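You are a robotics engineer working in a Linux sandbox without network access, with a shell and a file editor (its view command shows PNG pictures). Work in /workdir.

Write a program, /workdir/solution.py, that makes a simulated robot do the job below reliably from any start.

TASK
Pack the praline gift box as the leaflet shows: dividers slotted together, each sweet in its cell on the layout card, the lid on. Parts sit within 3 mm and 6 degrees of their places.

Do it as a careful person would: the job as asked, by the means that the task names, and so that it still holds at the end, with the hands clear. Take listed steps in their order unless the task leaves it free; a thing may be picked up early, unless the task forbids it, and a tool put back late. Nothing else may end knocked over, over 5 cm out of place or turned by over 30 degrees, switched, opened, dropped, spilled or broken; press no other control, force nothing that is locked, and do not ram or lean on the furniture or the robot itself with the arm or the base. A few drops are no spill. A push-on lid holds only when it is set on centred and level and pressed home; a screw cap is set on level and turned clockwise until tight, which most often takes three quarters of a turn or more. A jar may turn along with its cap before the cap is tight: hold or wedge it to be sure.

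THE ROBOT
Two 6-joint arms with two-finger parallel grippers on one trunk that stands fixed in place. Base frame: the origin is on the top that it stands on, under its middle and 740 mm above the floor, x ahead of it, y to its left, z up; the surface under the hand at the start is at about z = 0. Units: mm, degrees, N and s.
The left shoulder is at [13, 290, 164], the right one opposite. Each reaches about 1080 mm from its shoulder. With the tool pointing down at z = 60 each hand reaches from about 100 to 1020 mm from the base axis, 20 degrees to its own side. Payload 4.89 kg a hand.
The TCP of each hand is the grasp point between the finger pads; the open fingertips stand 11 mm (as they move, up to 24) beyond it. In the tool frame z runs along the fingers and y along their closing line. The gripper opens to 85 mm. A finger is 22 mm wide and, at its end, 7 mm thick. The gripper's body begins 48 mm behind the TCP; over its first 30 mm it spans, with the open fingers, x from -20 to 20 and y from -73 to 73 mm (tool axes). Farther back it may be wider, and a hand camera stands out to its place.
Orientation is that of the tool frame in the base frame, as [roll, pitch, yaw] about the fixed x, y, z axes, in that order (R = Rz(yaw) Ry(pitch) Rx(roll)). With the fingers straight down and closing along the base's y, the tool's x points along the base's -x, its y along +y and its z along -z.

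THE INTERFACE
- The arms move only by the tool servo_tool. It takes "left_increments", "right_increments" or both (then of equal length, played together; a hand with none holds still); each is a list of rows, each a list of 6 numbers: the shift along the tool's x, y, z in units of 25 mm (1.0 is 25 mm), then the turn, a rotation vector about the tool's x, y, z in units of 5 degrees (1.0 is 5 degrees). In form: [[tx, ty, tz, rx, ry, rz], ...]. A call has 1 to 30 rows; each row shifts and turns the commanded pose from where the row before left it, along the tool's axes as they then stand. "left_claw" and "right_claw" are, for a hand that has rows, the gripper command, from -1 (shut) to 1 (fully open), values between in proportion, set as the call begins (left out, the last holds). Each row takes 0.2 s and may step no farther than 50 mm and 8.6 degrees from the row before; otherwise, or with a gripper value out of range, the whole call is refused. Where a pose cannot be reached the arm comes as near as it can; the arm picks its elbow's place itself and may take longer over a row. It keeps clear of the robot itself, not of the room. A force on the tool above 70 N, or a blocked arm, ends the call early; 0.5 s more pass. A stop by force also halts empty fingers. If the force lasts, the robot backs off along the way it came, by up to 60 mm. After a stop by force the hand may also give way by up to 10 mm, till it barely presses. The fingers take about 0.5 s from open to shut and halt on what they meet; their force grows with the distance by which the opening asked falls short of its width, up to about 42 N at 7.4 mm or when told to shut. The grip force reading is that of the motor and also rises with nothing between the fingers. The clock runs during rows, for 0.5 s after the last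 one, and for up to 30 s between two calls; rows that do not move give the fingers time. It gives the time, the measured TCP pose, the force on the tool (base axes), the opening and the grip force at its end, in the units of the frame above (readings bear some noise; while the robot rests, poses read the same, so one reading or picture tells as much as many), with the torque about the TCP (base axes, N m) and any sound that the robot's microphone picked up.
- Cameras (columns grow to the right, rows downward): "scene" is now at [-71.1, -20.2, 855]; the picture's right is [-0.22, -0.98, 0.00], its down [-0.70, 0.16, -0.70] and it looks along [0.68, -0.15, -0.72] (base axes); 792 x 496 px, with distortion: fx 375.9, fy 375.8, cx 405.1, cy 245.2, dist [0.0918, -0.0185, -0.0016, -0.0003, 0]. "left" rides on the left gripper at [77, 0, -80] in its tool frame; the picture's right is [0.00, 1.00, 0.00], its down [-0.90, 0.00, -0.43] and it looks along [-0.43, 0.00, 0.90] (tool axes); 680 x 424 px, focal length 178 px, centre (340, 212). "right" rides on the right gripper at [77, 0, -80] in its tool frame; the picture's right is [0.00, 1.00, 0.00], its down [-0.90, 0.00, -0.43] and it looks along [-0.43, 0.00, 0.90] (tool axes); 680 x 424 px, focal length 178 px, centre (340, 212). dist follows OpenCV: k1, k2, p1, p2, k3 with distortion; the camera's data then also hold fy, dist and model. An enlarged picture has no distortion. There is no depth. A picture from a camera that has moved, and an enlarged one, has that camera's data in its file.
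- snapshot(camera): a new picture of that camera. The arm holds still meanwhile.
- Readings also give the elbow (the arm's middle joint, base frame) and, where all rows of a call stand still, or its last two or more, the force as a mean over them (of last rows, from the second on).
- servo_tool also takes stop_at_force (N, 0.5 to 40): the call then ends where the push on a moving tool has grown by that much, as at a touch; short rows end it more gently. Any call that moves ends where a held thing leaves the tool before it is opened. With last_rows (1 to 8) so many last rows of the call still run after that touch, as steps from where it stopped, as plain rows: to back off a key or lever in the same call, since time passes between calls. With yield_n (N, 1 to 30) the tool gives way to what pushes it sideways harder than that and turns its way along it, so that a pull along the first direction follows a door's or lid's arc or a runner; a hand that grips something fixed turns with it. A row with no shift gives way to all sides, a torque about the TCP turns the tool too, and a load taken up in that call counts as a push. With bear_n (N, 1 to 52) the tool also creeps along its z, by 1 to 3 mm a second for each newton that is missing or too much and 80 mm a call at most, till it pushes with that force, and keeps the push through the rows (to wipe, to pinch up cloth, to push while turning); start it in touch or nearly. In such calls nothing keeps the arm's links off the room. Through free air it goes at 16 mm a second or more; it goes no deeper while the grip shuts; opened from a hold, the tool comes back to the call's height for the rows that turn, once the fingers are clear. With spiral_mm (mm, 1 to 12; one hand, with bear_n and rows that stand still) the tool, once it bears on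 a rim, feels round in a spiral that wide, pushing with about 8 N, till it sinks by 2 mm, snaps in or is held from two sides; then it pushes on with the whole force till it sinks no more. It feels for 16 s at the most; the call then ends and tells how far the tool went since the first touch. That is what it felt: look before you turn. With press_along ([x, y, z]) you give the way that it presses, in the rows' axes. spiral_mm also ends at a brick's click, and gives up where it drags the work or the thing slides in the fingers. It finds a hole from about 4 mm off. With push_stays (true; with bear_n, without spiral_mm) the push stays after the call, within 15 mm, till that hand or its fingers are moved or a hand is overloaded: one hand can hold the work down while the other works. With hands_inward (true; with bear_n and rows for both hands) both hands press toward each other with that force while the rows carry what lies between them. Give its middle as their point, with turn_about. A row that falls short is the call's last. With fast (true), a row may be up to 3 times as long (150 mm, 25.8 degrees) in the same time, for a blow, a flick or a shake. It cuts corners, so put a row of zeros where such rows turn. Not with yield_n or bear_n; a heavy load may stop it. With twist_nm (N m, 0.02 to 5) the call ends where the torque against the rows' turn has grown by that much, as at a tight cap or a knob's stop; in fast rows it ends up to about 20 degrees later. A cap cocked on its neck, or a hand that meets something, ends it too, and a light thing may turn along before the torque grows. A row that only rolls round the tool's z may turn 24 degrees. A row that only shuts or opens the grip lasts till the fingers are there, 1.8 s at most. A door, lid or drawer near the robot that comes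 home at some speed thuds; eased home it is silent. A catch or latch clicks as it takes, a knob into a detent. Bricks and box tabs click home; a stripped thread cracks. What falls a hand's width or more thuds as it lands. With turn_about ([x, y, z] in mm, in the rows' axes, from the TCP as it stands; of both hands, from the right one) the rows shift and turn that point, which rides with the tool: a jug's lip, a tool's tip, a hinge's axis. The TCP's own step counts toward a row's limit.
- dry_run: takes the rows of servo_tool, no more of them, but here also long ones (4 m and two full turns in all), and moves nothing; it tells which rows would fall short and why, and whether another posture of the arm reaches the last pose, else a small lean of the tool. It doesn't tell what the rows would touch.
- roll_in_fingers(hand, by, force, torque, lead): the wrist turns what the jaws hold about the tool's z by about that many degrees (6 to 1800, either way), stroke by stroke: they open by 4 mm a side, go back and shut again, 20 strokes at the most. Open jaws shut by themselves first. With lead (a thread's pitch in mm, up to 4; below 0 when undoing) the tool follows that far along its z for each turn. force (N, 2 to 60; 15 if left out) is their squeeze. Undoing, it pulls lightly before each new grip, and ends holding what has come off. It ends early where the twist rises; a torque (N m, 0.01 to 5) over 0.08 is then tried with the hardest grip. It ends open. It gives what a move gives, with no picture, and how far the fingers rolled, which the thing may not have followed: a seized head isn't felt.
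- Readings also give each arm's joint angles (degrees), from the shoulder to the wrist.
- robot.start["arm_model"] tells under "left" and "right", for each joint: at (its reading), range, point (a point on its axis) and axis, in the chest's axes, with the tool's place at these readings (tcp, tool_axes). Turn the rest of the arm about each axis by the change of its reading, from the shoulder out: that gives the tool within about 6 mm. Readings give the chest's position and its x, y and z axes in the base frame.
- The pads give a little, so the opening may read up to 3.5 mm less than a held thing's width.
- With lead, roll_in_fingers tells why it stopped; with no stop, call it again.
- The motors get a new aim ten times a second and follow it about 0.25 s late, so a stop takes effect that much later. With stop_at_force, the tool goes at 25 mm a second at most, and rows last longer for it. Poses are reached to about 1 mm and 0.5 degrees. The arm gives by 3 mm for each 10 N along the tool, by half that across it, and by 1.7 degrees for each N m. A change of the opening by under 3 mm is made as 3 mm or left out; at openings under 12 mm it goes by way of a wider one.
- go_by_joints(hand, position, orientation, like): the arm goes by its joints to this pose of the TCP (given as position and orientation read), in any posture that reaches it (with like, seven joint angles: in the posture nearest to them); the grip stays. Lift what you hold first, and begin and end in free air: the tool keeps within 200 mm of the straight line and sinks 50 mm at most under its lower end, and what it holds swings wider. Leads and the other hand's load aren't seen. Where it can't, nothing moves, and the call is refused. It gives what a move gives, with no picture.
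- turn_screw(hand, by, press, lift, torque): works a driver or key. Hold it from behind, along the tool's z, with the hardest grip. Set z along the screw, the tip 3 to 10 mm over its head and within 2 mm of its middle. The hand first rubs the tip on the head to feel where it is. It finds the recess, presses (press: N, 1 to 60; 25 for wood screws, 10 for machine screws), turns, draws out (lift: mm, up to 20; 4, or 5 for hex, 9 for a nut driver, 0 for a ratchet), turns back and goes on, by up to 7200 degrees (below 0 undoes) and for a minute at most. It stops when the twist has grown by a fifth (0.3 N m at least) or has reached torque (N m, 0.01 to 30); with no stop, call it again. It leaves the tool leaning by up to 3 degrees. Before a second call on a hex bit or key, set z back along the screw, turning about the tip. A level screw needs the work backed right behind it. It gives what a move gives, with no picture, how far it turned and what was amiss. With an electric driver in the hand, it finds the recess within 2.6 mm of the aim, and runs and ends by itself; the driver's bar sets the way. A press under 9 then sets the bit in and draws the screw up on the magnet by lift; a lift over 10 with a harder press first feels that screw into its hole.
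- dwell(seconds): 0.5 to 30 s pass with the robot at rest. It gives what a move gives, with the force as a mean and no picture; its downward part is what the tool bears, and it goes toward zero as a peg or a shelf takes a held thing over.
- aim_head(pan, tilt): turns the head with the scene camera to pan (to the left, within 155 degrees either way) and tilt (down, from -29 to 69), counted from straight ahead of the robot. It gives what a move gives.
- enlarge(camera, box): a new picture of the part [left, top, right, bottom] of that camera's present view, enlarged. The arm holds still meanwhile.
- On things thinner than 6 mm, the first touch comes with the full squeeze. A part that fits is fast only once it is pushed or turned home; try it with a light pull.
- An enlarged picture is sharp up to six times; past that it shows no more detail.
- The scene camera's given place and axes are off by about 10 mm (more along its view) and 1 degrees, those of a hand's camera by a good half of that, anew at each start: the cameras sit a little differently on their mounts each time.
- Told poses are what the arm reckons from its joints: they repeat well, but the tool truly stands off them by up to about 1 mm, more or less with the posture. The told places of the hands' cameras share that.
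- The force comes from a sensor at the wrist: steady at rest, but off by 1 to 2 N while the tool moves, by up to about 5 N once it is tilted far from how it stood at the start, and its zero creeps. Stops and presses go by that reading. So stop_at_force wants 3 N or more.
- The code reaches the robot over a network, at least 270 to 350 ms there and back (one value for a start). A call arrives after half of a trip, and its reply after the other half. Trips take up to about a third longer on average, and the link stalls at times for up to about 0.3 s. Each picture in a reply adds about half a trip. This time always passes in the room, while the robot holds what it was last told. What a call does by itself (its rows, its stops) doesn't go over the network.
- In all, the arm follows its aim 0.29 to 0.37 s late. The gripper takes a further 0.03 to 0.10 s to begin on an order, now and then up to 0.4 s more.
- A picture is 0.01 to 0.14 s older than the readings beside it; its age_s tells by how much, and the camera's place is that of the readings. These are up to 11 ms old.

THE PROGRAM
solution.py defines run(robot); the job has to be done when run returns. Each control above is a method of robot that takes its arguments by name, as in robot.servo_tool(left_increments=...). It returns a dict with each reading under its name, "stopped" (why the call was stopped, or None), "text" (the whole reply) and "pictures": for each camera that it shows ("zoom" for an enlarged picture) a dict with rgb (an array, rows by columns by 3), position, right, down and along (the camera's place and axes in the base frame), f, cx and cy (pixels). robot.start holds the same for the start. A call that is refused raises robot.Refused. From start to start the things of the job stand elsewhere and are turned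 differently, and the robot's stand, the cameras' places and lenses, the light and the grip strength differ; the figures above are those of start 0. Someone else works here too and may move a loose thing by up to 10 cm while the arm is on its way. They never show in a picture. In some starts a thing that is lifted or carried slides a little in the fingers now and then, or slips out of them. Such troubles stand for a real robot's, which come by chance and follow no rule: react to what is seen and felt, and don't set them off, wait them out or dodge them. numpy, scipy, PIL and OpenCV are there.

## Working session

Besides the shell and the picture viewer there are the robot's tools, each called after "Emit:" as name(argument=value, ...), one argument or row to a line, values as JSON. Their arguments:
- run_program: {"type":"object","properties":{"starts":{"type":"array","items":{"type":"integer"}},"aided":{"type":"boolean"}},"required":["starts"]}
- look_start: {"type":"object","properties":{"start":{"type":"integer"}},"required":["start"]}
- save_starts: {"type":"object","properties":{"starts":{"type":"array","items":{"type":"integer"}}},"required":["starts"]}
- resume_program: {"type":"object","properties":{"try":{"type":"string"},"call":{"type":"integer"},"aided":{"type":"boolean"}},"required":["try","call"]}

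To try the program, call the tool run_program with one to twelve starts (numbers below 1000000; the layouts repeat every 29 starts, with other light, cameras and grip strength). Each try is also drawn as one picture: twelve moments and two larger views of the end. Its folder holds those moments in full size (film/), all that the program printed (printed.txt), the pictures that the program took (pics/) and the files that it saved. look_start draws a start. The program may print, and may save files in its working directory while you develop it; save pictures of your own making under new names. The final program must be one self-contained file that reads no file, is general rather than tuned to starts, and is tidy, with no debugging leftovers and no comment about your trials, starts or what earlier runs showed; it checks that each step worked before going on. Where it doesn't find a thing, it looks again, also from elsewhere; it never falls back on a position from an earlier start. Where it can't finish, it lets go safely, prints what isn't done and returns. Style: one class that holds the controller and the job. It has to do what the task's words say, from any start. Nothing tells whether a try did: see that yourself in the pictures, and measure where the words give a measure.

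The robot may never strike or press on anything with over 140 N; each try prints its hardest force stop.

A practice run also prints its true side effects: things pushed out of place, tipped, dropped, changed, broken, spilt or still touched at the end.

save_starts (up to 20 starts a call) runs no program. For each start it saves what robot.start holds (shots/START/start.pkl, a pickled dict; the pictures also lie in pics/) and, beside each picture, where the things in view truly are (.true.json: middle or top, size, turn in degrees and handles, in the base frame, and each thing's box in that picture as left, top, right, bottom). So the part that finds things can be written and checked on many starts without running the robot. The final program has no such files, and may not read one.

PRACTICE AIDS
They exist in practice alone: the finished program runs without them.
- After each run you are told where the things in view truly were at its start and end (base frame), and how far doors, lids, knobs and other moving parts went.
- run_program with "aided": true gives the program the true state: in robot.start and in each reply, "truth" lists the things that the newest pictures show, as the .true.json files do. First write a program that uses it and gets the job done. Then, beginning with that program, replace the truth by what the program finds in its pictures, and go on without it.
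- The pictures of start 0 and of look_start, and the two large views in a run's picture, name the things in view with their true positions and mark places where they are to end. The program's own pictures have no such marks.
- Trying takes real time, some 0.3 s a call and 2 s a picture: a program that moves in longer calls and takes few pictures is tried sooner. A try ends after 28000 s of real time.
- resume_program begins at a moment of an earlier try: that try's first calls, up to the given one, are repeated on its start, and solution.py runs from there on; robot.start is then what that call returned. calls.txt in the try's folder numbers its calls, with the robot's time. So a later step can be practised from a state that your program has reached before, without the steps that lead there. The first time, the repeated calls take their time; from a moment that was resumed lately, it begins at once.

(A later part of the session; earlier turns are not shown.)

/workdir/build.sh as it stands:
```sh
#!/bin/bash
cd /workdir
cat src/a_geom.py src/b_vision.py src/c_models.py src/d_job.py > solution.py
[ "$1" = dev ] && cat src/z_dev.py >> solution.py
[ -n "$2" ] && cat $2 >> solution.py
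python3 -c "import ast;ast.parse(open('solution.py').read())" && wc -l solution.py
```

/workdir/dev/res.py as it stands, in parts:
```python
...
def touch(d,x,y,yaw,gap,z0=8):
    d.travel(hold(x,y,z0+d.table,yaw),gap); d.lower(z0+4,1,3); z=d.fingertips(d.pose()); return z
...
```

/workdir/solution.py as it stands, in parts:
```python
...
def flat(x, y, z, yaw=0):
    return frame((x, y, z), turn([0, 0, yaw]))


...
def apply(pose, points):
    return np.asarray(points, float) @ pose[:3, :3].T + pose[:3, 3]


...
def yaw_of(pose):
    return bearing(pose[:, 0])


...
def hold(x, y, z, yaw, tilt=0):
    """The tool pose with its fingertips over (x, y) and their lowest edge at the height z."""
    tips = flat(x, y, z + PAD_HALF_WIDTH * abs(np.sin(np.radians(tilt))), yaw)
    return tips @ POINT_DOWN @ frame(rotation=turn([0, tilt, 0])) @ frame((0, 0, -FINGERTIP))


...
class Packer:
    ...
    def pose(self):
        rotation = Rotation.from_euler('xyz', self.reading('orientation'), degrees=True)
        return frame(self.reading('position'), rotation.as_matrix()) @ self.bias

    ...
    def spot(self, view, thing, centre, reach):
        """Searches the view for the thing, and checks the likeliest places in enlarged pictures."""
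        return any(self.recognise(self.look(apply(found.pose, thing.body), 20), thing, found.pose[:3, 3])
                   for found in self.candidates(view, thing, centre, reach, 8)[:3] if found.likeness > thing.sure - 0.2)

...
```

```bash
cd /workdir && sed -n 1,330p src/d_job.py
```

```text
# ---------------------------------------------------------------- the job

ROW_UNITS = np.array([25, 25, 25, 5, 5, 5])
ROOM = 25               # what the arm should keep from everything
LEAST_ROOM = 6          # and what it must
ABOVE_ALL = 300         # a height that clears the leaflet and the card wherever they stand
LOOKOUT = 400
SWEET_SQUEEZE = 4.2     # how far under a sweet's width the fingers are asked to shut
FIRM_PUSH = 13
TRIES = 8
UNCALIBRATED = (16, 16, 12, 3)      # how far off in x, y, z and yaw the box may seem before calibration


class Trouble(Exception):
    """A step that didn't work."""


class Packer:
    """Finds the parts, packs them in the leaflet's order and checks each step."""

    def __init__(self, robot):
        self.robot, self.state = robot, robot.start
        self.hand = self.aim = self.held = None
        self.mount = np.eye(4)      # from the camera's told pose to its true one
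        self.bias = np.eye(4)       # from the tool's pose as it reads to the pose that goes with the camera's
        self.table = 0
        self.idle_arm = np.zeros((0, 3))
        self.random = np.random.default_rng(0)
        self.mat, self.box, self.rack, self.lid = the_mat(), the_box(), the_rack(), the_lid()
        self.leaflet, self.card, self.bar, self.pralines = the_leaflet(), the_card(), the_bar(), the_pralines()
        self.dividers = [divider(True, flat(0, y, FLOOR)) for y in GUIDES]
        self.dividers += [divider(False, flat(x, SHORT_MIDDLE, FLOOR, 90)) for x in CROSSINGS]
        self.bar.place = flat(0, BAR_ROW, FLOOR)
        self.to_pack = [*self.dividers, *self.pralines, self.bar, self.lid]
        self.packed = []

    # ------------------------------------------------------------ what is known

    def known(self, *but):
        things = [self.mat, self.box, self.rack, self.leaflet, self.card, *self.to_pack]
        return [thing for thing in things if thing.pose is not None and thing not in but]

    def boxed(self, thing):
        return (abs(apply(inv(self.box.pose), thing.pose[:3, 3])[:2]) < 60).all()

    def contents(self, thing):
        """What lies in the thing, which is nothing unless it is the box."""
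        loose = [other for other in self.known(self.held, self.lid) if other in self.to_pack]
        return [other for other in loose if thing is self.box and self.boxed(other)]

    def bodies(self, *but):
        return [(thing.looks, self.pose() @ thing.in_hand if thing is self.held else thing.pose)
                for thing in self.known(*but)]

    def points(self, things):
        return np.vstack([np.zeros((0, 3))] + [apply(thing.pose, thing.body) for thing in things])

    def obstacles(self, *but):
        """Points on the other arm, and on the things that stand high enough to meet this one."""
        tall = [thing for thing in self.known(self.held, *but) if thing.height > 40]
        return np.vstack([self.points(tall), self.idle_arm])

    def goal(self, thing):
        """The thing's place in the box, the way round that takes the least turning."""
        place = self.box.pose @ thing.place
        turned = yaw_of(thing.pose) - yaw_of(place)
        return place @ flat(0, 0, 0, turned - (wrap(turned, thing.symmetry) if thing.symmetry else 0))

    # ------------------------------------------------------------ moving

    def use(self, hand):
        self.hand = hand
        self.aim = self.pose()

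    def reading(self, name):
        return self.state[f'{self.hand}_{name}']

    def pose(self):
        rotation = Rotation.from_euler('xyz', self.reading('orientation'), degrees=True)
        return frame(self.reading('position'), rotation.as_matrix()) @ self.bias

    def follow(self, poses, gap=None, **options):
        """Leads the tool through the poses, and tells why it stopped short if it did."""
        rows = [(offset(a, b) / ROW_UNITS).tolist() for a, b in zip([self.aim, *poses], poses)]
        if gap is not None:
            options[f'{self.hand}_claw'] = float(np.clip(2 * gap / FULL_GAP - 1, -1, 1))
        for first in range(0, len(rows), 30):
            batch = rows[first:first + 30]
            self.state = self.robot.servo_tool(**{f'{self.hand}_increments': batch}, **options)
            reached = poses[first + len(batch) - 1]
            error = offset(reached, self.pose())
            if self.state['stopped'] or abs(error).max() > 6:
                self.aim = self.pose()
                return self.state['stopped'] or 'the arm fell short'
            self.aim = reached @ twist(0.4 * error)
        return None

    def move(self, poses, **options):
        stopped = self.follow(poses, **options)
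        if stopped:
            raise Trouble(stopped)

    def go(self, goal, pace=40, **options):
        self.move(sweep(self.hand, self.aim, goal, pace), **options)

    def rise(self, height, pace=20):
        self.go(raised(self.aim, height), pace)

    def lower(self, depth, pace, force=5):
        """Goes straight down by the depth, or until the tool touches; tells how far it came."""
        start = self.pose()[2, 3]
        self.follow(sweep(self.hand, self.aim, raised(self.aim, -depth), pace), stop_at_force=force)
        return start - self.pose()[2, 3]

    def grip(self, gap):
        self.follow([self.aim] * 3, gap)

    def settle(self, goal, tolerance):
        """Brings the tool to the goal more closely than one move does, by coming back to it until it is there."""
        self.go(goal, 15)
        for attempt in range(40):
            if (abs(offset(goal, self.pose())) < np.array(tolerance) * (1 + attempt / 40)).all():
                return
            aside = raised(goal, 6) @ twist(self.random.uniform(-1, 1, 6) * [4, 4, 1, 1.5, 1.5, 1.5])
            self.move([aside, aside, goal])

    def fingertips(self, pose):
        return apply(pose, [(x, 0, FINGERTIP) for x in (-PAD_HALF_WIDTH, PAD_HALF_WIDTH)])[:, 2].min()

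    def underside(self, pose):
        """The height of the lowest point of the fingers and of what they hold."""
        lowest = apply(pose @ self.held.in_hand, self.held.body)[:, 2].min() if self.held else np.inf
        return min(lowest, self.fingertips(pose))

    def headroom(self, poses):
        """The height that the fingers and what they hold need, to pass over everything along the poses."""
        if self.leaflet.pose is None or self.card.pose is None:
            return ABOVE_ALL
        width = 15 + max(self.reading('finger_gap') / 2 + 20, self.held.radius + 10 if self.held else 0)
        tips = np.array(poses)[:, :2] @ [0, 0, FINGERTIP, 1]
        points = self.points(self.known(self.held))
        return points[KDTree(tips).query(points[:, :2])[0] < width, 2].max(initial=20) + 14

    def way_to(self, goal):
        """The lowest way to the goal on which the arm stays clear, and the room that it leaves."""
        obstacles, best = self.obstacles(), None
        wanted = min(ROOM, *clearance(self.hand, [self.aim, goal], obstacles)) - 3
        least = self.headroom([self.aim, *sweep(self.hand, self.aim, goal, 15)])
        for extra in (0, 40, 90, 150, 240):
            ends = [raised(pose, max(0, least + extra - self.underside(pose))) for pose in (self.aim, goal)]
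            stops = [self.aim, *ends, goal]
            poses = [pose for start, end in zip(stops, stops[1:]) if abs(offset(start, end)).max() > 0.01
                     for pose in sweep(self.hand, start, end, 25 if self.held else 45)] or [goal]
            way = Bag(poses=poses, room=clearance(self.hand, poses, obstacles).min())
            if best is None or way.room > best.room:
                best = way
            if way.room >= wanted:
                break
        return best

    def travel(self, goal, gap=None):
        way = self.way_to(goal)
        if way.room < 0:
            raise Trouble('the arm has no clear way')
        self.move(way.poses, gap=gap)

    # ------------------------------------------------------------ looking

    def picture(self, points, margin):
        """A picture from the hand camera, enlarged to the points and a margin round them."""
        whole = view_of(self.robot.start['pictures'][self.hand])
        corners = points + margin * np.array(list(product((-1, 1), (-1, 1), (0,))))[:, None]
        pixels = project(whole, corners, self.pose() @ CAMERA @ self.mount)
        low, high = pixels.min((0, 1)).clip(0, whole.size), pixels.max((0, 1)).clip(0, whole.size)
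        half = np.maximum(high - low, whole.size / 6) / 2
        middle = ((low + high) / 2).clip(half, whole.size - half)
        box = np.r_[middle - half, middle + half].astype(int).tolist()
        return self.robot.enlarge(camera=self.hand, box=box)['pictures']['zoom']

    def look(self, points, margin=10):
        """A view of the points; from here on the tool's pose is counted from where the camera was."""
        view = view_of(self.picture(points, margin), self.mount)
        change = inv(self.pose()) @ view.told @ inv(CAMERA)
        self.bias, self.aim = self.bias @ change, self.aim @ change
        view.fingers = [(gripper(self.reading('finger_gap')), self.pose())]
        return view

    def stand_over(self, point, distance, yaw=None, tilt=0, gap=None):
        """Brings the camera to this distance from the point, as near to the given yaw and tilt as is clear."""
        yaw = yaw_of(self.aim) if yaw is None else yaw
        eye = (CAMERA @ self.mount)[:3, 3]
        options = np.array(list(product(range(-180, 180, 15), range(-50, 51, 10), (1, 0.85))))
        poses = np.array([flat(*point, yaw + spin) @ POINT_DOWN @ frame(rotation=turn([0, lean, 0]))
                          @ frame(-eye - share * distance * UP) for spin, lean, share in options])
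        room = clearance(self.hand, poses, self.obstacles())
        costs = abs(options - [0, tilt, 1]) @ [0.2, 1.5, 100] + 5 * (ROOM - room).clip(0)
        for k in np.argsort(costs)[:200]:
            if room[k] > LEAST_ROOM and self.underside(poses[k]) >= self.headroom([poses[k]]):
                way = self.way_to(poses[k])
                if way.room > 0:
                    return self.move(way.poses, gap=gap)
        raise Trouble('there is no clear place to look from')

    # ------------------------------------------------------------ finding and measuring

    def candidates(self, view, thing, centre, reach, count):
        centre = np.r_[centre[:2], self.table + thing.foot]
        if thing is self.box:
            return search_rim(view, thing, centre, reach, self.bodies(thing, *self.contents(thing)))
        rivals = self.known(thing, self.mat, self.box, self.rack) if thing in self.to_pack else ()
        return search(view, thing, centre, reach, self.points(rivals), self.bodies(thing), count)

    def recognise(self, view, thing, centre):
        """Notes the thing's pose if the view shows it close to the centre; the box keeps its way round."""
        found = self.candidates(view, thing, centre, 4 * thing.step, 3)[0]
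        if found.likeness > thing.sure:
            turned = yaw_of(thing.pose) - yaw_of(found.pose) if thing is self.box and thing.pose is not None else 0
            self.shift(thing, found.pose @ flat(0, 0, 0, 180 * round(turned / 180)))
        return found.likeness > thing.sure

    def spot(self, view, thing, centre, reach):
        """Searches the view for the thing, and checks the likeliest places in enlarged pictures."""
        return any(self.recognise(self.look(apply(found.pose, thing.body), 20), thing, found.pose[:3, 3])
                   for found in self.candidates(view, thing, centre, reach, 8)[:3] if found.likeness > thing.sure - 0.2)

    def find(self, things, centre, reach, distance):
        """Searches for the things round the centre, from one standpoint after another."""
        missing = list(things)
        facing = yaw_of(self.box.pose if self.box.pose is not None else self.mat.pose) - 90
        for x, y, spin in ((0, 0, 0), (0, 0, 180), (0, 1, 0), (0, -1, 0), (0, 1, 180), (0, -1, 180),
                           (1, 0, 90), (-1, 0, -90), (0, 2.5, 30), (0, -2.5, -30)):
            point = apply(flat(*centre[:2], 0, facing), np.array([x, y, 0]) * min(reach, 200))
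            try:
                self.stand_over(point, distance, facing + spin, gap=None if self.held else FULL_GAP)
            except Trouble:
                continue
            view = self.look(point[None], reach + 30)
            missing = [thing for thing in missing if not self.spot(view, thing, point, reach)]
            if not missing:
                return
        raise Trouble('could not find the ' + ', the '.join(thing.name for thing in missing))

    def measure(self, thing, views, spans=(9, 9, 4)):
        """Fits the thing's pose to the views, and tells whether they bear it out.

        One view tells its place; two tell its height as well, and the slant of all but a sweet.
        """
        moves = [X, Y] + [YAW] * (thing.period > 1)
        spans = spans and spans[:len(moves)]
        if len(views) > 1:
            moves += [Z] if thing.soft else [PITCH, Z, ROLL]
        method = triangulate if len(views) > 1 else fit
        yaws = (0, 90) if thing is self.lid and len(views) > 1 else (0,)
        result = max((method(views, thing.parts, thing.pose @ flat(0, 0, 0, yaw), np.array(moves), spans,
                             self.bodies(thing), thing.ground) for yaw in yaws), key=lambda result: result.support)
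        borne_out = result.support > (0.45 if spans else 0.3)
        if borne_out:
            self.shift(thing, result.pose)
        return borne_out

    def shift(self, thing, pose):
        """Notes a thing's new pose; what is in the box goes along with it."""
        for content in self.contents(thing):
            content.pose = pose @ inv(thing.pose) @ content.pose
        thing.pose = pose

    def inspect(self, thing, spin=0):
        """Views of the thing: one from straight above, or one from either side of it."""
        views = []
        yaw = yaw_of(self.aim) + wrap(yaw_of(thing.pose) - yaw_of(self.aim), thing.period)
        for aside in thing.standpoints:
            self.stand_over(apply(flat(*thing.pose[:3, 3], yaw), (0, aside, thing.height / 2)),
                            160 + 0.7 * thing.radius, yaw + spin, gap=None if self.held else 50)
            views.append(self.look(self.points([self.box if self.boxed(thing) else thing]), 20))
        return views

    def locate(self, thing):
        """Measures the thing, and searches for it if it is no longer where it was."""
        for attempt in range(4):
            views = self.inspect(thing, 60 * attempt)
            if thing in self.contents(self.box) and not self.measure(self.box, views[:1], (3, 3, 2)):
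                self.locate(self.box)
                continue
            seen = attempt or self.boxed(thing) or any(self.recognise(view, thing, thing.pose[:3, 3]) for view in views)
            if seen and self.measure(thing, views):
                return views
            self.find([thing], thing.pose[:3, 3], 130, 300)
        raise Trouble(f'could not measure the {thing.name}')

    def face(self, thing, views, yaws, spans=None):
        """Turns a thing's pose by that one of the yaws at which the views show its key parts."""
        supports = np.zeros(len(yaws))
        for (k, yaw), view in product(enumerate(yaws), views):
            pose = thing.pose @ flat(0, 0, 0, yaw)
            if spans:
                pose = fit([view], thing.parts, pose, np.array([X, Y, Z, YAW]), spans, (), thing.ground).pose
            supports[k] += fit([view], thing.key, pose, np.array([X, Y]), None, [(thing.parts, pose)], GOLD).support
        thing.pose = thing.pose @ flat(0, 0, 0, yaws[supports.argmax()])
        return supports

    def find_mat(self):
        """Searches all cameras' pictures for the mat, with the hands high up at one lookout after another."""
        for hand in SIDES:
            self.use(hand)
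            self.rise(max(LOOKOUT - self.underside(self.aim), 0), 45)
        for x, y in ((520, 330), (420, 520), (560, 140), (300, 300)):
            found = []
            for hand, side in SIDES.items():
                self.use(hand)
                self.travel(hold(x, -side * y, LOOKOUT, 180), FULL_GAP)
            for camera in (*SIDES, 'scene'):
                view = view_of(self.robot.snapshot(camera=camera)['pictures'][camera])
                found += search(view, self.mat, np.array([550., 0, 0]), 700)
            best = max(found, key=lambda candidate: candidate.likeness)
            if best.likeness > self.mat.sure:
                self.mat.pose = best.pose
                return
        raise Trouble('could not find the mat')

    def choose_hand(self):
        """The hand on the mat's side does the job, and the other waits out of its way."""
        worker, idle = sorted(SIDES, key=lambda hand: norm(shoulder(hand) - self.mat.pose[:3, 3]))
        self.use(idle)
        self.travel(hold(420, -560 * SIDES[idle], LOOKOUT, 180))
        self.idle_arm = upper_arm(idle, self.pose())
        self.use(worker)

    def calibrate(self):
```

```bash
cd /workdir && sed -n 330,630p src/d_job.py; cat src/z_dev.py
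```

```text
    def calibrate(self):
        """Finds how the hand camera truly sits, from views of the box from several sides."""
        box, views = self.box, []
        ahead = bearing(box.pose[:3, 3] - shoulder(self.hand))
        for aside, spin, tilt, distance in ((0, 90, 0, 200), (90, 180, 0, 190), (-90, 180, 0, 190),
                                            (0, 180, 20, 260), (0, 270, 0, 190), (0, 215, -20, 200)):
            self.stand_over(apply(box.pose, (aside, 0, 10)), distance, ahead + spin, tilt, FULL_GAP)
            views.append(self.look(self.points([box]), 16))
        self.face(box, views[:1], (0, 90, 180, 270), UNCALIBRATED)
        for spans in (UNCALIBRATED, (2, 2)):
            outlines = []
            for view in views:
                view.pose = view.told @ self.mount
                rough = fit([view], box.parts, box.pose, np.array([X, Y, Z, YAW]), spans, (), box.ground)
                outlines += fit([view], box.parts, rough.pose, np.eye(6), None, (), box.ground).outlines
            weights = np.concatenate([edges.weight for edges in outlines])
            for scale in (20, 2, 0.4):
                x = solve(lambda x: np.concatenate([
                    misfit(edges, box.pose @ twist(x[6:]), edges.view.told @ self.mount @ twist(x[:6]))
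                    for edges in outlines]), weights, 12, scale)
                self.mount, box.pose = self.mount @ twist(x[:6]), box.pose @ twist(x[6:])
        for view in views:
            view.pose = view.told @ self.mount
        box.pose = level(box.pose)
        self.table = box.pose[2, 3] - MAT_TOP
        return all(self.measure(box, [view], None) for view in views[::-1])

    def read_card(self):
        """Gives each praline the cell in which the card shows its colour, and sorts them row by row."""
        discs = apply(self.card.pose @ SHEET, DISCS)
        for spin in (-90, 90, -45, 45, 0):
            self.stand_over(apply(self.card.pose, (0, -140, 0)), 340, yaw_of(self.card.pose) - 90 + spin)
            view = self.look(discs, 25)
            if in_sight(view, discs, self.bodies(self.card)).all():
                break
        else:
            raise Trouble('could not read the layout card')
        seen = sample(cv2.blur(view.shades, (15, 15)), project(view, discs)[None])[0]
        printed = shades([LAYOUT[praline.name] for praline in self.pralines])
        costs = norm((seen - seen.mean(0))[:, None] - (printed - printed.mean(0)), axis=2)
        self.pralines = [self.pralines[k] for k in linear_sum_assignment(costs)[1]]
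        for praline, cell in zip(self.pralines, CELLS):
            praline.place = flat(*cell, FLOOR)
        self.to_pack = [*self.dividers, *self.pralines, self.bar, self.lid]

    def survey(self):
        self.find_mat()
        self.choose_hand()
        self.find([self.box], self.mat.pose[:3, 3], 110, 420)
        view = self.look(self.points([self.box]), 25)
        self.measure(self.box, [view], (12, 12, 5))
        self.face(self.box, [view], (0, 90, 180, 270), UNCALIBRATED)
        middle = self.box.pose[:3, 3]
        self.find([self.leaflet, self.card], middle, 600, 420)
        for _ in range(3):
            if self.calibrate():
                break
            self.mount = np.eye(4)
            self.find([self.box], middle, 130, 300)
        else:
            raise Trouble('could not calibrate the hand camera')
        self.mat.pose[2, 3] = self.table
        self.find([self.leaflet, self.card, self.mat, self.rack, self.lid], middle, 560, 380)
        brightest = self.pralines[:3]
        self.find(brightest, middle, 340, 380)
        board = np.median([praline.pose[:3, 3] for praline in brightest], axis=0)
        self.read_card()
        for praline in brightest:
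            praline.pose = None
        self.find([*self.pralines, self.bar], board, 150, 280)
        self.find(self.dividers[::-1], self.rack.pose[:3, 3], 90, 240)

    # ------------------------------------------------------------ picking and placing

    def opening(self, thing):
        return thing.width + (12 if thing.soft else 18)

    def best_grip(self, thing):
        """The tool's pose in the thing's frame that leaves most room at both ends, and that room."""
        options, grips = grips_of(thing)
        poses = np.array([raised(end, lift) @ grips for end in (thing.pose, self.goal(thing)) for lift in (0, 45)])
        room = np.min([clearance(self.hand, each, self.obstacles(thing)) for each in poses], axis=0)
        near = self.points([other for other in self.known(thing) if other in self.to_pack])
        fingers = np.array([finger_room(pose, self.opening(thing), near) for pose in poses[0]])
        worth = (np.minimum(room, ROOM) + 3 * np.minimum(fingers, 6) - 0.02 * abs(posture(self.hand, poses[0]).roll)
                 - abs(options) @ [0.15, 0, 0, 0.4] - 100 * (room < LEAST_ROOM))
        return grips[worth.argmax()], room[worth.argmax()]

    def slides(self):
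        """Ways to slide the lid by a spot near its rim, each with the pose in which the lid trails after it."""
        lid, others = self.lid, self.points(self.known(self.lid))
        others = others[others[:, 2] < lid.height]

        def overlap(pose):
            return (LID_HALF - abs(apply(inv(pose), others)[:, :2])).min(1).max()

        spots = [np.r_[(LID_HALF - 11) * side, LID_TOP] for side in product((-1, 0, 1), repeat=2)]
        spots.sort(key=lambda spot: norm(apply(lid.pose, spot) - shoulder(self.hand)))
        allowed = max(overlap(lid.pose), 0) + 2
        for spot, heading in product(spots[:3], range(0, 360, 15)):
            pose, start, step = lid.pose, apply(lid.pose, spot), turn([0, 0, heading]) @ [15, 0, 0]
            for end in start + np.arange(1, 10)[:, None] * step:
                swing = np.degrees(np.cross(pose[:3, :3] @ spot, step)[2] / LID_TRAIL ** 2)
                pose = flat(*end, yaw_of(pose) + swing) @ frame(-spot)
                if overlap(pose) > allowed:
                    break
                yield Bag(start=start, end=end, pose=pose)

    def plan_slide(self):
        """The tool's first and last pose for the slide that brings the lid's bow best within reach."""
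        obstacles, grips = self.obstacles(self.lid), grips_of(self.lid)[1]
        slides, best = list(self.slides()), Bag(worth=-np.inf)
        for slide in slides:
            room = clearance(self.hand, slide.pose @ grips[::2], obstacles).max()
            slide.worth = min(room, ROOM + 10) - 0.05 * norm(slide.end - slide.start)
        for slide in sorted(slides, key=lambda slide: -slide.worth)[:60]:
            outward = bearing(slide.start - shoulder(self.hand))
            tools = np.array([press(outward + spin, lean) for spin in range(-40, 41, 10) for lean in range(20, 51, 5)])
            room = np.min([clearance(self.hand, frame(point) @ tools, obstacles)
                           for point in np.linspace(slide.start, slide.end, 4)], axis=0)
            slide.worth += 3 * min(room.max() - 2 * LEAST_ROOM, 0)
            if room.max() > 0 and slide.worth > best.worth:
                best, tool = slide, tools[room.argmax()]
        if best.worth == -np.inf:
            raise Trouble('the lid is out of reach')
        return frame(best.start) @ tool, frame(best.end) @ tool, best.pose

    def draw_in_lid(self):
        """Slides a lid that lies out of reach towards the arm, with the shut fingertips pressed on its top."""
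        first, last, pose = self.plan_slide()
        self.travel(raised(first, 25), 0)
        if not self.measure(self.lid, [self.look(self.points([self.lid]))], None):
            raise Trouble('the lid has moved')
        self.go(raised(first, 7), 10)
        self.lower(11, 1, 3)
        way = sweep(self.hand, self.aim, frame((last - first)[:3, 3]) @ self.aim, 5)
        self.follow([self.aim] * 3 + way, bear_n=4, press_along=(-self.aim[2, :3]).tolist())
        self.aim, self.lid.pose = self.pose(), pose
        self.rise(30, 10)

    def holding(self, thing):
        return self.reading('finger_gap') > 0.6 * thing.width and self.reading('grip_force') > 2.5

    def pick(self, thing, views):
        if thing.key and self.face(thing, views, (0, 180)).max() < 0.4:
            raise Trouble(f'could not see the notches of the {thing.name}')
        grip, room = self.best_grip(thing)
        if room < LEAST_ROOM:
            raise Trouble(f'the {thing.name} is out of reach')
        over = thing.height + 18 - self.underside(grip)
        self.travel(raised(thing.pose @ grip, over), self.opening(thing))
        if not self.measure(thing, [self.look(self.points([thing]))], None):
            raise Trouble(f'the {thing.name} has moved')
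        self.settle(raised(thing.pose @ grip, over - 12), (1, 0.4, 1, 9, 9, 0.5))
        depth = self.pose()[2, 3] - (thing.pose @ grip)[2, 3]
        if self.lower(depth, 3) < depth - 2:
            raise Trouble(f'the fingers met something over the {thing.name}')
        self.grip(thing.width - SWEET_SQUEEZE if thing.soft else 0)
        if not self.holding(thing):
            raise Trouble(f'the fingers missed the {thing.name}')
        thing.home = thing.pose if thing.home is None else thing.home
        thing.in_hand = inv(grip @ twist(offset(thing.pose @ grip, self.pose()) * (X + Z + PITCH)))
        self.held = thing
        self.rise(12, 4)

    def measure_held(self, view):
        """Notes how the held thing now sits in the fingers."""
        thing, tool = self.held, self.pose()
        if not self.holding(thing):
            raise Trouble(f'the {thing.name} slipped out')
        moves, spans = (np.eye(6), (5, 1.5)) if thing is self.lid else (Y[None], None)
        result = fit([view], moved(thing.in_hand, thing.parts), tool, moves, spans, self.bodies(thing), CREAM)
        if result.support > 0.45:
            thing.in_hand = inv(tool) @ result.pose @ thing.in_hand

    def align(self, thing, height):
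        """Brings the held thing to the height over its place, until a picture shows it there."""
        leeway = np.array([0.7, 0.7, 1.5, 9, 9, 9] if thing.soft else [0.5, 0.4, 1.5, 9, 9, 0.3])
        for attempt in range(8):
            view = self.look(self.points([self.box]))
            if thing is not self.lid and not self.measure(self.box, [view], (3, 3, 2)):
                return False
            self.measure_held(view)
            tool = raised(self.goal(thing), height) @ inv(thing.in_hand)
            if (abs(offset(tool, self.pose())) < leeway * (1 + attempt / 8)).all():
                break
            self.settle(tool, 0.8 * leeway)
        return True

    def set_down(self, thing, goal, drop=0):
        """Lowers the held thing to the goal, or to the drop height over it, and lets go if it came that far."""
        depth = (self.pose() @ thing.in_hand - goal)[2, 3] - drop
        left = depth - self.lower(depth + (0 if drop else 3), 1, 6)
        if thing in self.dividers and 2 < left < 9:
            left -= self.lower(left + 3, 1, FIRM_PUSH)
        if left > 3:
            self.rise(depth - left, 4)
            return False
        thing.pose = goal
        self.release(thing.width + (5 if thing.soft else 13))
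        return True

    def release(self, gap):
        self.held = None
        self.grip(gap)
        self.follow(sweep(self.hand, self.aim, raised(self.aim, 30), 10))

    def check_box_beside_lid(self, height):
        """Measures the box with the held lid drawn aside, as it hides the box once it is over it."""
        tool = raised(self.goal(self.lid), height) @ inv(self.lid.in_hand)
        self.travel(frame(-45 * unit(tool[:3, 0] * [1, 1, 0])) @ tool)
        if not self.measure(self.box, [self.look(self.points([self.box]))], (3, 3, 2)):
            self.locate(self.box)

    def place(self, thing):
        entry = 23 if thing in self.dividers else 29
        for _ in range(3):
            if thing is self.lid:
                self.check_box_beside_lid(entry + 10)
            tool = self.goal(thing) @ inv(thing.in_hand)
            self.travel(raised(tool, entry))
            drop = self.box.pose[2, 3] + DIVIDER_TOP + 1 - self.fingertips(tool) if thing.soft else 0
            if not self.align(thing, entry):
                self.locate(self.box)
            elif self.set_down(thing, self.goal(thing), drop):
                return
        raise Trouble(f'the {thing.name} did not go all the way down')

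    def in_place(self, thing):
        error = offset(self.goal(thing), thing.pose)
        return norm(error[:2]) < 2.5 and abs(error[2]) < 3 and abs(error[5]) < 4.5 and slant(thing.pose) < 4

    def resting_place(self, thing):
        """Where a thing can wait for another try: a sweet where it came from, all else on top of the rack."""
        if thing is self.lid:
            return flat(*apply(self.rack.pose, RACK_TOP * UP), yaw_of(self.pose() @ thing.in_hand))
        return thing.home if thing.soft else thing.home @ flat(0, 10, RACK_TOP - RACK_SLOT)

    def let_go(self):
        """Puts down what the hand still holds, and draws the hand up. A divider is pressed square as it lands."""
        thing = self.held
        if thing is None:
            return self.release(self.reading('finger_gap') + 10)
        way = self.way_to(raised(self.resting_place(thing), 22) @ inv(thing.in_hand))
        if self.holding(thing) and way.room > 0:
            self.follow(way.poses)
        if self.holding(thing):
            self.lower(self.underside(self.aim) - self.table + 3, 1, FIRM_PUSH if thing in self.dividers else 4)
        thing.pose = level(self.pose() @ thing.in_hand)
        if not self.holding(thing):
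            thing.pose[2, 3] = self.table + thing.foot
        self.release(self.opening(thing))

    def pack(self, thing):
        for _ in range(TRIES):
            try:
                views = self.locate(thing)
                if self.in_place(thing):
                    self.packed.append(thing)
                    return
                if thing is self.lid and self.best_grip(thing)[1] < 1.5 * LEAST_ROOM:
                    self.draw_in_lid()
                else:
                    self.pick(thing, views)
                    self.place(thing)
            except Trouble as trouble:
                print(f'Trying again: {trouble}.')
                self.let_go()
        raise Trouble(f'the {thing.name} would not go into its place')

    def check_contents(self):
        """Looks over all that is packed, and sees again to whatever seems out of place."""
        views = self.locate(self.box)
        for thing in list(self.packed):
            if not (self.measure(thing, views, (3, 3, 2)) and self.in_place(thing)):
                self.packed.remove(thing)
                self.pack(thing)

    def run(self):
        try:
            self.survey()
            for thing in self.to_pack[:-1]:
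                self.pack(thing)
            self.check_contents()
            self.pack(self.lid)
            self.rise(80)
            print('The box is packed and its lid is on.')
        except Trouble as trouble:
            left = ', '.join(thing.name for thing in self.to_pack if thing not in self.packed)
            print(f'Gave up: {trouble}. Not packed: {left}.')


def run(robot):
    Packer(robot).run()


# ================================================================ dev harness
import pickle, time, traceback
np.set_printoptions(precision=2, suppress=True, linewidth=200)
ALIAS = {'box': 'gift box', 'lid': 'ribboned lid', 'leaflet': 'praline leaflet'}
_fit = fit
LAST = {}


def fit(*a, **k):
    r = _fit(*a, **k); LAST['fit'] = r; LAST.setdefault('all', []).append(r); return r


_search = search


def search(*a, **k):
    r = _search(*a, **k); LAST['search'] = r[0]; return r


class Spy:
    def __init__(s, robot, dev): s.r, s.d, s.start, s.Refused, s.n = robot, dev, robot.start, robot.Refused, 0
    def __getattr__(s, name):
        def call(**k):
            r = getattr(s.r, name)(**k); s.n += 1; s.clock = r.get('clock', 0) or getattr(s, 'clock', 0)
            s.d.note(r)
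            if r.get('stopped') and 'as much as was asked' not in r['stopped']: s.d.say('STOP', r['stopped'])
            if name in ('snapshot', 'enlarge'):
                p = r['pictures']['zoom' if name == 'enlarge' else k['camera']]
                fr = [f.name for f in traceback.extract_stack()[:-1] if f.name not in ('look', 'picture', '<genexpr>', '<listcomp>')]
                s.d.log.append(dict(tag=fr[-1], stack=fr[-4:], n=s.n, pic=p, cam=k['camera'], hand=s.d.hand, pose=s.d.pose(), mount=s.d.mount, gap=s.d.reading('finger_gap'),
                                    truth=r.get('truth'), cur=s.d.cur, table=s.d.table, held=(s.d.held.in_hand if s.d.held else None), poses=[(t.name, t.pose.copy()) for t in s.d.known()]))
            return r
        return call


class Dev(Packer):
    def __init__(s, robot):
        s.log, s.truth, s.cur, s.lines = [], {}, '', []
        super().__init__(Spy(robot, s)); s.note(robot.start)
    def say(s, *a): s.lines.append(f'[{s.robot.n} #{len(s.log)}] ' + ' '.join(map(str, a)))
    def note(s, r):
        T = r.get('truth') or []
        for n in set(t['name'] for t in T): s.truth[n] = [t for t in T if t['name'] == n]
    def err(s, th, pose=None):
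        pose = th.pose if pose is None else pose
        c = s.truth.get(ALIAS.get(th.name, th.name))
        if not c or pose is None: return ''
        def tp(t):
            P = flat(*t['centre'][:2], t['foot_top_z'][0], t['yaw'])
            return P @ frame((0, -t['size'][1] / 2, 0)) if th.height > 100 else P
        t = min(c, key=lambda t: norm(tp(t)[:2, 3] - pose[:2, 3])); e = offset(tp(t), pose); e[5] = wrap(e[5], getattr(th, 'symmetry', 360) or 1e-3)
        return f"err {e[[0, 1, 2, 5]].round(1)}" + (f" TILT {t['tilt']}" if t['tilt'] else '')
    def candidates(s, view, th, c, r, n):
        f = super().candidates(view, th, c, r, n); s.say('spot' if n > 3 else '  recog', th.name, '; '.join(f'{g.likeness:.2f} ' + s.err(th, g.pose) for g in f[:2 if n > 3 else 1])); return f
    def measure(s, th, views, *a, **k):
        before = th.pose; LAST['all'] = []; ok = super().measure(th, views, *a, **k); f = max([r for r in LAST['all'] if len(r.outlines) == len(views)] or [LAST['fit']], key=lambda r: r.support)
        s.say('measure', th.name, len(views), ok, f'{f.support:.2f}', 'moved', offset(before, f.pose)[[0, 1, 2, 5]].round(1), s.err(th, f.pose), f'slant {slant(f.pose):.1f}' if len(views) > 1 else ''); return ok
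    def face(s, th, *a):
        r = super().face(th, *a); s.say('face', th.name, np.array(r), s.err(th)); return r
    def calibrate(s):
        r = super().calibrate(); s.say('mount', offset(np.eye(4), s.mount), 'table', round(s.table, 2)); return r
    def plan_slide(s):
        a, b, p = super().plan_slide(); s.say('NOTE slide', (b - a)[:2, 3].round(), 'swing', round(yaw_of(p) - yaw_of(s.lid.pose))); return a, b, p
    def best_grip(s, th):
        g, room = super().best_grip(th)
        s.say('grip', th.name, g[:3, 3].round(), 'lean', round(np.degrees(np.arccos(min(1, -g[2, 2])))), 'room', round(room))
        return g, room
    def grip(s, gap):
        g0 = s.reading('finger_gap'); super().grip(gap)
        if gap < g0 and (gap < 1 or s.reading('grip_force') > 0.25): s.say('gap', round(gap, 1), '->', s.reading('finger_gap'), s.reading('grip_force'))
    def lower(s, depth, *a):
        d = super().lower(depth, *a); s.say('lower', round(depth, 1), '->', round(d, 1), s.reading('force')); return d
    def measure_held(s, view):
        th = s.held; b = th.in_hand; e0 = s.err(th, s.pose() @ b); super().measure_held(view); f = LAST['fit']
        d = f.pose @ b; d = np.r_[apply(inv(s.pose()), d[:3, 3]) - b[:3, 3], offset(s.pose(), f.pose)[3:]]
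        s.say('inhand', s.reading('finger_gap'), s.reading('grip_force'), f'{f.support:.2f} slid', d.round(1), s.err(th, s.pose() @ th.in_hand))
    def set_down(s, th, goal, *a):
        s.say('set_down off', offset(goal, s.pose() @ th.in_hand).round(1)); return super().set_down(th, goal, *a)
    def in_place(s, th):
        r = super().in_place(th); e = offset(s.goal(th), th.pose)[[0, 1, 2, 5]]; pass
        if norm(e[:2]) < 30: s.say('IN PLACE', th.name, r, e.round(1))
        return r
    def follow(s, poses, *a, **k):
        r = super().follow(poses, *a, **k)
        if r == 'the arm fell short': s.say('SHORT', offset(poses[-1], s.pose()).round(), s.reading('joint angles'), s.state['text'][:300].replace('\n', ' '))
        return r
    def let_go(s):
        s.say('LET GO', traceback.format_exc().strip().split('\n')[-1]); super().let_go()
    def pack(s, th):
        s.cur = th.name; s.say('=====', th.name); super().pack(th)


def run(robot):
    d = Dev(robot); t0 = time.time()
    try: d.run()
    finally:
        open('trace.txt', 'w').write('\n'.join(d.lines) + '\n')
        for l in d.log: l['pic'] = dict(l['pic'], rgb=None, png=cv2.imencode('.jpg', l['pic']['rgb'][..., ::-1], [1, 97, cv2.IMWRITE_JPEG_SAMPLING_FACTOR, cv2.IMWRITE_JPEG_SAMPLING_FACTOR_444])[1])
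        pickle.dump(d.log, open('log.pkl', 'wb')); print('calls', d.robot.n, 'pics', len(d.log), 'cpu', round(time.process_time()), 'wall', round(time.time() - t0))
```

```bash
cd /workdir && cat dev/ed.py dev/core.py dev/off.py dev/mkres.py dev/p1.py dev/p2.py && python3 - <<'E'
s=open('src/d_job.py').read()
s=s.replace("        except Trouble as trouble:\n            left = ","        except (Trouble, self.robot.Refused) as trouble:\n            left = ")
open('src/d_job.py','w').write(s)
E
./build.sh
```

```text
V='/workdir/src/b_vision.py'; J='/workdir/src/d_job.py'; D='/workdir/src/z_dev.py'; G='/workdir/src/a_geom.py'; M='/workdir/src/c_models.py'
def sub(f,a,b):
    s=open(f).read(); assert s.count(a)==1,(f,a,s.count(a)); open(f,'w').write(s.replace(a,b))
def between(f,a,b,new):
    s=open(f).read(); assert s.count(a)==1,(a,s.count(a)); i=s.index(a); j=s.index(b,i+1); open(f,'w').write(s[:i]+new+s[j:])
import sys,glob,pickle
for f in ('a_geom','b_vision','c_models'): exec(open(f'/workdir/src/{f}.py').read())
from mont import *
from truth import *
np.set_printoptions(precision=2,suppress=True,linewidth=200)
def tp(t):
    P=flat(*t['centre'][:2],t['foot_top_z'][0],t['yaw'])
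    return P@frame((0,-t['size'][1]/2,0)) if t['name'] in('praline leaflet','layout card') else P
ALIAS={'box':'gift box','lid':'ribboned lid','leaflet':'praline leaflet','mat':'gift box'}
def err(th,pose,T):
    c=[tp(t) for t in T if t['name']==ALIAS.get(th.name,th.name)]
    if not c: return None
    P=min(c,key=lambda P:norm(P[:2,3]-pose[:2,3])); e=offset(P,pose); e[5]=wrap(e[5],th.period) if th.period>1 else 0; return e
from showlog import rgb
def load(run):
    L=pickle.load(open(glob.glob(f"/workdir/runs/{run}*/log.pkl")[0],"rb"))
    return L
def lv(l):
    rgb(l); v=view_of(l["pic"],l["mount"]); v.fingers=[(gripper(l["gap"]),v.told@inv(CAMERA))] if l["cam"]==l["hand"] else []; v.tool=v.told@inv(CAMERA); v.rgb=l["pic"]["rgb"]; return v
def draw(v,outs=(),pose=None):
    im=v.rgb.copy()
    for e in outs:
        if e.view is not v: continue
        ok=(abs(misfit(e,pose))<.3+.7/e.scale)&(e.weight>.3)
        for p,o in zip(project(v,apply(pose,e.points)),ok): cv2.circle(im,tuple((p*16).round().astype(int)),16,(0,255,0) if o else (255,0,0),-1,cv2.LINE_AA,4)
    return im
from core import *
exec(open('/workdir/src/d_job.py').read())
STAND={i:'A' for i in (0,1,2,4,7,8,11,12,13,15,21,23)}; STAND.update({i:'B' for i in (3,5,10,24,26)}); CS=(6,9,14,16,17,18,19,20,22,25,27,28); STAND.update({i:'C' for i in CS})
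def world(i,packed=True):
    p=Packer(Bag(start=start(i))); T=truth(i); p.hand='right' if STAND[i]=='A' else 'left'
    g=lambda n:[t for t in T if t['name']==n]
    for th in (p.box,p.lid,p.leaflet,p.card,p.bar,*p.pralines): th.pose=(lambda c: tp(c[0]) if c else flat(800,-150,0,135))(g(ALIAS.get(th.name,th.name)))
    D=g('long divider')+g('short divider')
    for th,t in zip(p.dividers,D): th.pose=tp(t)
    p.rack.pose=flat(*np.mean([t['centre'][:2] for t in D],0),0,D[0]['yaw'])
    for th,c in zip(p.pralines,CELLS): th.place=flat(*c,FLOOR)
    if packed:
        for th in p.to_pack[:-1]: th.pose=p.box.pose@th.place
    idle='left' if p.hand=='right' else 'right'; p.idle_arm=upper_arm(idle,hold(420,-560*SIDES[idle],400,180))
    return p
def restore(run,k,L=None):
    """Packer as at picture #k of a run."""
    L=L or load(run); l=L[k-1]; i=int(run.split('start')[1])%29
    p=Packer(Bag(start=start(i))); p.hand=l['hand']; p.mount=l['mount']; p.table=l['table']; pool=[p.mat,p.box,p.rack,p.leaflet,p.card,*p.to_pack]
    for n,P in l['poses']:
        th=[t for t in pool if t.name==n and t.pose is None][0]; th.pose=P
    for th,c in zip([[q for q in p.pralines if q.name==n][0] for n in LAYOUT],CELLS): th.place=flat(*c,FLOOR)
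    idle='left' if p.hand=='right' else 'right'; p.idle_arm=upper_arm(idle,hold(420,-560*SIDES[idle],400,180))
    v=lv(l); p.aim=v.tool; p.pose=lambda: p.aim; p.state={p.hand+'_finger_gap':l['gap']}
    p.cur=[t for t in p.to_pack if t.name==l['cur']]; p.cur=p.cur[0] if p.cur else None
    if l['held'] is not None: p.held=p.cur; p.held.in_hand=l['held']
    return p,v,L
"""mkres.py RUN PIC  -> dev/res.py (append to a dev build), prints the call to resume at"""
import sys
from off import *
run,k=sys.argv[1],int(sys.argv[2]); p,v,L=restore(run,k)
pool=[p.mat,p.box,p.rack,p.leaflet,p.card,*p.to_pack]
order=[p.dividers[0].name]
cur=L[k-1]['cur']; seq=[*p.dividers,*[[q for q in p.pralines if q.name==n][0] for n in LAYOUT],p.bar,p.lid]
packed=[pool.index(t) for t in seq[:-1] if p.boxed(t) and t is not p.held and norm(offset(p.goal(t),t.pose)[:3])<3]
held=None
if L[k-1]['held'] is not None:
    held=[t for t in seq if t.name==cur and pool.index(t) not in packed][0]; held=pool.index(held)
S=dict(hand=p.hand,mount=p.mount.tolist(),table=float(p.table),poses=[t.pose.tolist() for t in pool],packed=packed,held=held,in_hand=None if held is None else L[k-1]['held'].tolist())
open('/workdir/dev/res.py','w').write('\nS='+repr(S)+'''
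class Dev(Dev):
    def survey(s):
        pool=[s.mat,s.box,s.rack,s.leaflet,s.card,*s.to_pack]
        for t,P in zip(pool,S['poses']): t.pose=np.array(P)
        s.mount,s.table=np.array(S['mount']),S['table']; s.packed=[pool[i] for i in S['packed']]; s.skip=list(s.packed)
        s.pralines=[[q for q in s.pralines if q.name==n][0] for n in LAYOUT]
        for t,c in zip(s.pralines,CELLS): t.place=flat(*c,FLOOR)
        s.to_pack=[*s.dividers,*s.pralines,s.bar,s.lid]
        s.state=s.robot.dwell(seconds=0.5); s.hand=S['hand']; s.robot.start=dict(s.state,pictures=s.robot.r.snapshot(camera=s.hand)['pictures'])
        idle='left' if s.hand=='right' else 'right'; s.use(idle); s.idle_arm=upper_arm(idle,s.pose()); s.use(S['hand'])
        s.look(s.points([s.box]))
        if S['held'] is not None:
            t=s.held=pool[S['held']]; t.in_hand=np.array(S['in_hand']); t.home=t.pose; s.cur=t.name
            try: s.place(t)
            except Trouble as e: print(e); s.let_go()
    def pack(s,t):
        if t in s.skip: s.skip.remove(t)
        else: super().pack(t)
''')
print('resume call',L[k-1]['n'],'packed',len(packed),'held',held)
def tr(d,name,near,tag):
    d.look(near[None],60); c=[t for t in d.truth.get(name,[])]; t=min(c,key=lambda t:norm(np.array(t['centre'])-near)); print(tag,t['centre'],t['yaw'],'tilt',t['tilt'],t['foot_top_z'],d.reading('finger_gap'),d.reading('grip_force'),d.reading('force')); return t
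def run(robot):
    d=Dev(robot); d.survey()
    try: probe(d)
    finally:
        for l in d.log: l['pic'] = dict(l['pic'], rgb=None, png=cv2.imencode('.jpg', l['pic']['rgb'][..., ::-1])[1])
        pickle.dump(d.log, open('log.pkl', 'wb')); open('trace.txt','w').write('\n'.join(d.lines))
def touch(d,x,y,yaw,gap,z0=8):
    d.travel(hold(x,y,z0+d.table,yaw),gap); d.lower(z0+4,1,3); z=d.fingertips(d.pose()); return z
def probe(d):
    th=d.dividers[2]; d.cur=th.name; views=d.locate(th); d.pick(th,views)
    spot=flat(*apply(d.box.pose,(-100,0,0)),yaw_of(d.box.pose)+90)
    d.travel(raised(spot,15)@inv(th.in_hand)); d.go(raised(spot,8)@frame(rotation=turn([25,0,0]))@inv(th.in_hand),5); d.release(30)
    th.pose=spot; t=tr(d,th.name,spot[:3,3],'dropped')
    e=d.box.pose[:3,3]-tp_(d)
    yaw=yaw_of(d.aim)+wrap(t['yaw']-yaw_of(d.aim),180); x,y=np.array(t['centre'][:2])+e[:2]
    z=touch(d,x,y,yaw,30,10); print('touch',z,d.table,d.reading('force'))
    d.grip(17.5); print('grip',d.reading('finger_gap'),d.reading('grip_force'),d.reading('force'))
    d.rise(20,4); tr(d,th.name,spot[:3,3],'lifted')
    d.rise(300,20); low=d.aim; best=None
    for b in range(0,360,15):
        for s in (0,180):
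            T=flat(380,150,300,b)@frame(rotation=turn([0,75,0]))@flat(0,0,0,90+s)
            W=sweep(d.hand,low,T,20); r=clearance(d.hand,W,d.obstacles()).min(); a=posture(d.hand,T[None]); sing=abs(T[:3,2]@a.inward[0])
            if sing<0.8 and (best is None or r>best[0]): best=(r,b,s,W,T)
    print('room',best[:3],best[4][:3,1:3].T); d.move(best[3]); tr(d,th.name,d.fingertips(d.aim)*0+d.aim[:3,3],'up')
    d.follow([d.aim]*5,24); tr(d,th.name,d.aim[:3,3],'opened')
    d.follow([d.aim]*5,0); tr(d,th.name,d.aim[:3,3],'shut')
    d.go(low,20); t=tr(d,th.name,d.aim[:3,3],'down'); print(apply(inv(d.pose()),t['centre']))
    d.go(hold(*spot[:2,3],25,yaw_of(d.aim)),20); d.lower(30,1,8); d.release(20); tr(d,th.name,spot[:3,3],'stood')
def tp_(d):
    d.look(d.points([d.box])); return np.array(d.truth['gift box'][0]['centre'])
1332 solution.py
```

Emit:
run_program(
  starts=[101,102],
)

```text
start 101: the program ran to its end; ended at 947 s after 469 calls; force stops 0; side effects: none; picture: runs/041_start101/film.png
truly, at the start (base frame, mm): gift box middle [735.0, 406.0, 11.0], turned 129.0 degrees; long divider middle [879.0, 221.0, 15.0], turned 135.0 degrees; short divider middle [941.0, 283.0, 15.0], turned 135.0 degrees; long divider middle [848.0, 190.0, 15.0], turned 135.0 degrees; short divider middle [910.0, 252.0, 15.0], turned 135.0 degrees; dark praline middle [537.0, 513.0, 16.0], turned 141.0 degrees; white praline middle [596.0, 507.0, 15.0], turned 131.0 degrees; raspberry praline middle [486.0, 560.0, 16.0], turned 135.0 degrees; pistachio praline middle [540.0, 593.0, 15.0], turned 132.0 degrees; foiled praline middle [574.0, 465.0, 16.0], turned 135.0 degrees; blueberry praline middle [571.0, 548.0, 15.0], turned 136.0 degrees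; marzipan bar middle [628.0, 588.0, 15.0], turned 131.0 degrees; ribboned lid middle [1028.0, 50.0, 26.0], turned 125.0 degrees; praline leaflet middle [473.0, 344.0, 133.0], turned 132.0 degrees; layout card middle [824.0, 2.0, 89.0], turned 145.0 degrees
truly, at the end (base frame, mm): gift box middle [735.0, 406.0, 11.0], turned 129.0 degrees; long divider middle [754.0, 421.0, 16.0], turned 129.0 degrees; short divider middle [711.0, 414.0, 16.0], turned -141.0 degrees; long divider middle [721.0, 395.0, 16.0], turned 129.0 degrees; short divider middle [738.0, 381.0, 16.0], turned -141.0 degrees; dark praline middle [732.0, 349.0, 19.0], turned 147.0 degrees; white praline middle [705.0, 380.0, 18.0], turned 129.0 degrees; raspberry praline middle [678.0, 414.0, 19.0], turned 134.0 degrees; pistachio praline middle [765.0, 375.0, 18.0], turned 130.0 degrees; foiled praline middle [738.0, 407.0, 19.0], turned 134.0 degrees; blueberry praline middle [710.0, 440.0, 18.0], turned 132.0 degrees; marzipan bar middle [769.0, 433.0, 18.0], turned 129.0 degrees; ribboned lid middle [735.0, 406.0, 32.0], turned 129.0 degrees; praline leaflet middle [473.0, 344.0, 133.0], turned 132.0 degrees; layout card middle [824.0, 2.0, 89.0], turned 145.0 degrees; stamp body middle [530.0, -601.0, 37.0], turned -45.0 degrees
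Trying again: stopped in row 3 (left hand): the held thing left the tool; the commanded pose is now the measured one.
Trying again: stopped in row 6 (left hand): the held thing left the tool; the commanded pose is now the measured one.
Trying again: the lid did not go all the way down.
The box is packed and its lid is on.

start 102: the program ran to its end; ended at 725 s after 384 calls; force stops 0; side effects: none; picture: runs/041_start102/film.png
truly, at the start (base frame, mm): gift box middle [746.0, -214.0, 11.0], turned 95.0 degrees; long divider middle [728.0, -415.0, 15.0], turned 90.0 degrees; short divider middle [816.0, -415.0, 15.0], turned 90.0 degrees; long divider middle [684.0, -415.0, 15.0], turned 90.0 degrees; short divider middle [772.0, -415.0, 15.0], turned 90.0 degrees; dark praline middle [685.0, 25.0, 16.0], turned 91.0 degrees; white praline middle [750.0, -27.0, 15.0], turned 90.0 degrees; raspberry praline middle [691.0, 97.0, 16.0], turned 100.0 degrees; pistachio praline middle [744.0, 92.0, 15.0], turned 97.0 degrees; foiled praline middle [698.0, -35.0, 16.0], turned 102.0 degrees; blueberry praline middle [745.0, 25.0, 15.0], turned 75.0 degrees; marzipan bar middle [811.0, 31.0, 15.0], turned 93.0 degrees; ribboned lid middle [817.0, -589.0, 26.0], turned 114.0 degrees; praline leaflet middle [514.0, -77.0, 133.0], turned 84.0 degrees; layout card middle [511.0, -495.0, 89.0], turned 107.0 degrees
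truly, at the end (base frame, mm): gift box middle [746.0, -214.0, 11.0], turned 95.0 degrees; long divider middle [770.0, -212.0, 16.0], turned 95.0 degrees; short divider middle [731.0, -195.0, 16.0], turned -175.0 degrees; long divider middle [728.0, -216.0, 16.0], turned 95.0 degrees; short divider middle [735.0, -236.0, 16.0], turned -175.0 degrees; dark praline middle [711.0, -258.0, 19.0], turned 93.0 degrees; white praline middle [707.0, -218.0, 18.0], turned 95.0 degrees; raspberry praline middle [703.0, -175.0, 19.0], turned 99.0 degrees; pistachio praline middle [753.0, -255.0, 18.0], turned 95.0 degrees; foiled praline middle [750.0, -214.0, 19.0], turned 102.0 degrees; blueberry praline middle [745.0, -172.0, 18.0], turned 91.0 degrees; marzipan bar middle [790.0, -209.0, 18.0], turned 95.0 degrees; ribboned lid middle [747.0, -214.0, 32.0], turned 95.0 degrees; layout card middle [511.0, -495.0, 89.0], turned 107.0 degrees; praline leaflet middle [514.0, -77.0, 133.0], turned 84.0 degrees
Trying again: stopped in row 8 (right hand): the held thing left the tool; the commanded pose is now the measured one.
Trying again: stopped in row 11 (right hand): the held thing left the tool; the commanded pose is now the measured one.
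The box is packed and its lid is on.
```

```bash
cd /workdir && cp solution.py fallback_v1.py
python3 - <<'E'
s=open('dev/p2.py').read()
s=s.replace("spot=flat(*apply(d.box.pose,(-100,0,0)),yaw_of(d.box.pose)+90)","spot=th.home@flat(0,0,6); spot=spot@flat(0,22*np.sign(apply(inv(spot),d.rack.pose[:3,3])[1]),0)")
s=s.replace("z=touch(d,x,y,yaw,30,10)","z=touch(d,x,y,yaw,30,20)").replace("hold(*spot[:2,3],25,yaw_of(d.aim))","hold(*spot[:2,3],35,yaw_of(d.aim))")
open('dev/p2.py','w').write(s)
E
python3 dev/mkres.py 037_start61 52 && cat dev/p1.py dev/p2.py >> dev/res.py && ./build.sh dev dev/res.py
```

```text
resume call 106 packed 2 held None
1486 solution.py
```

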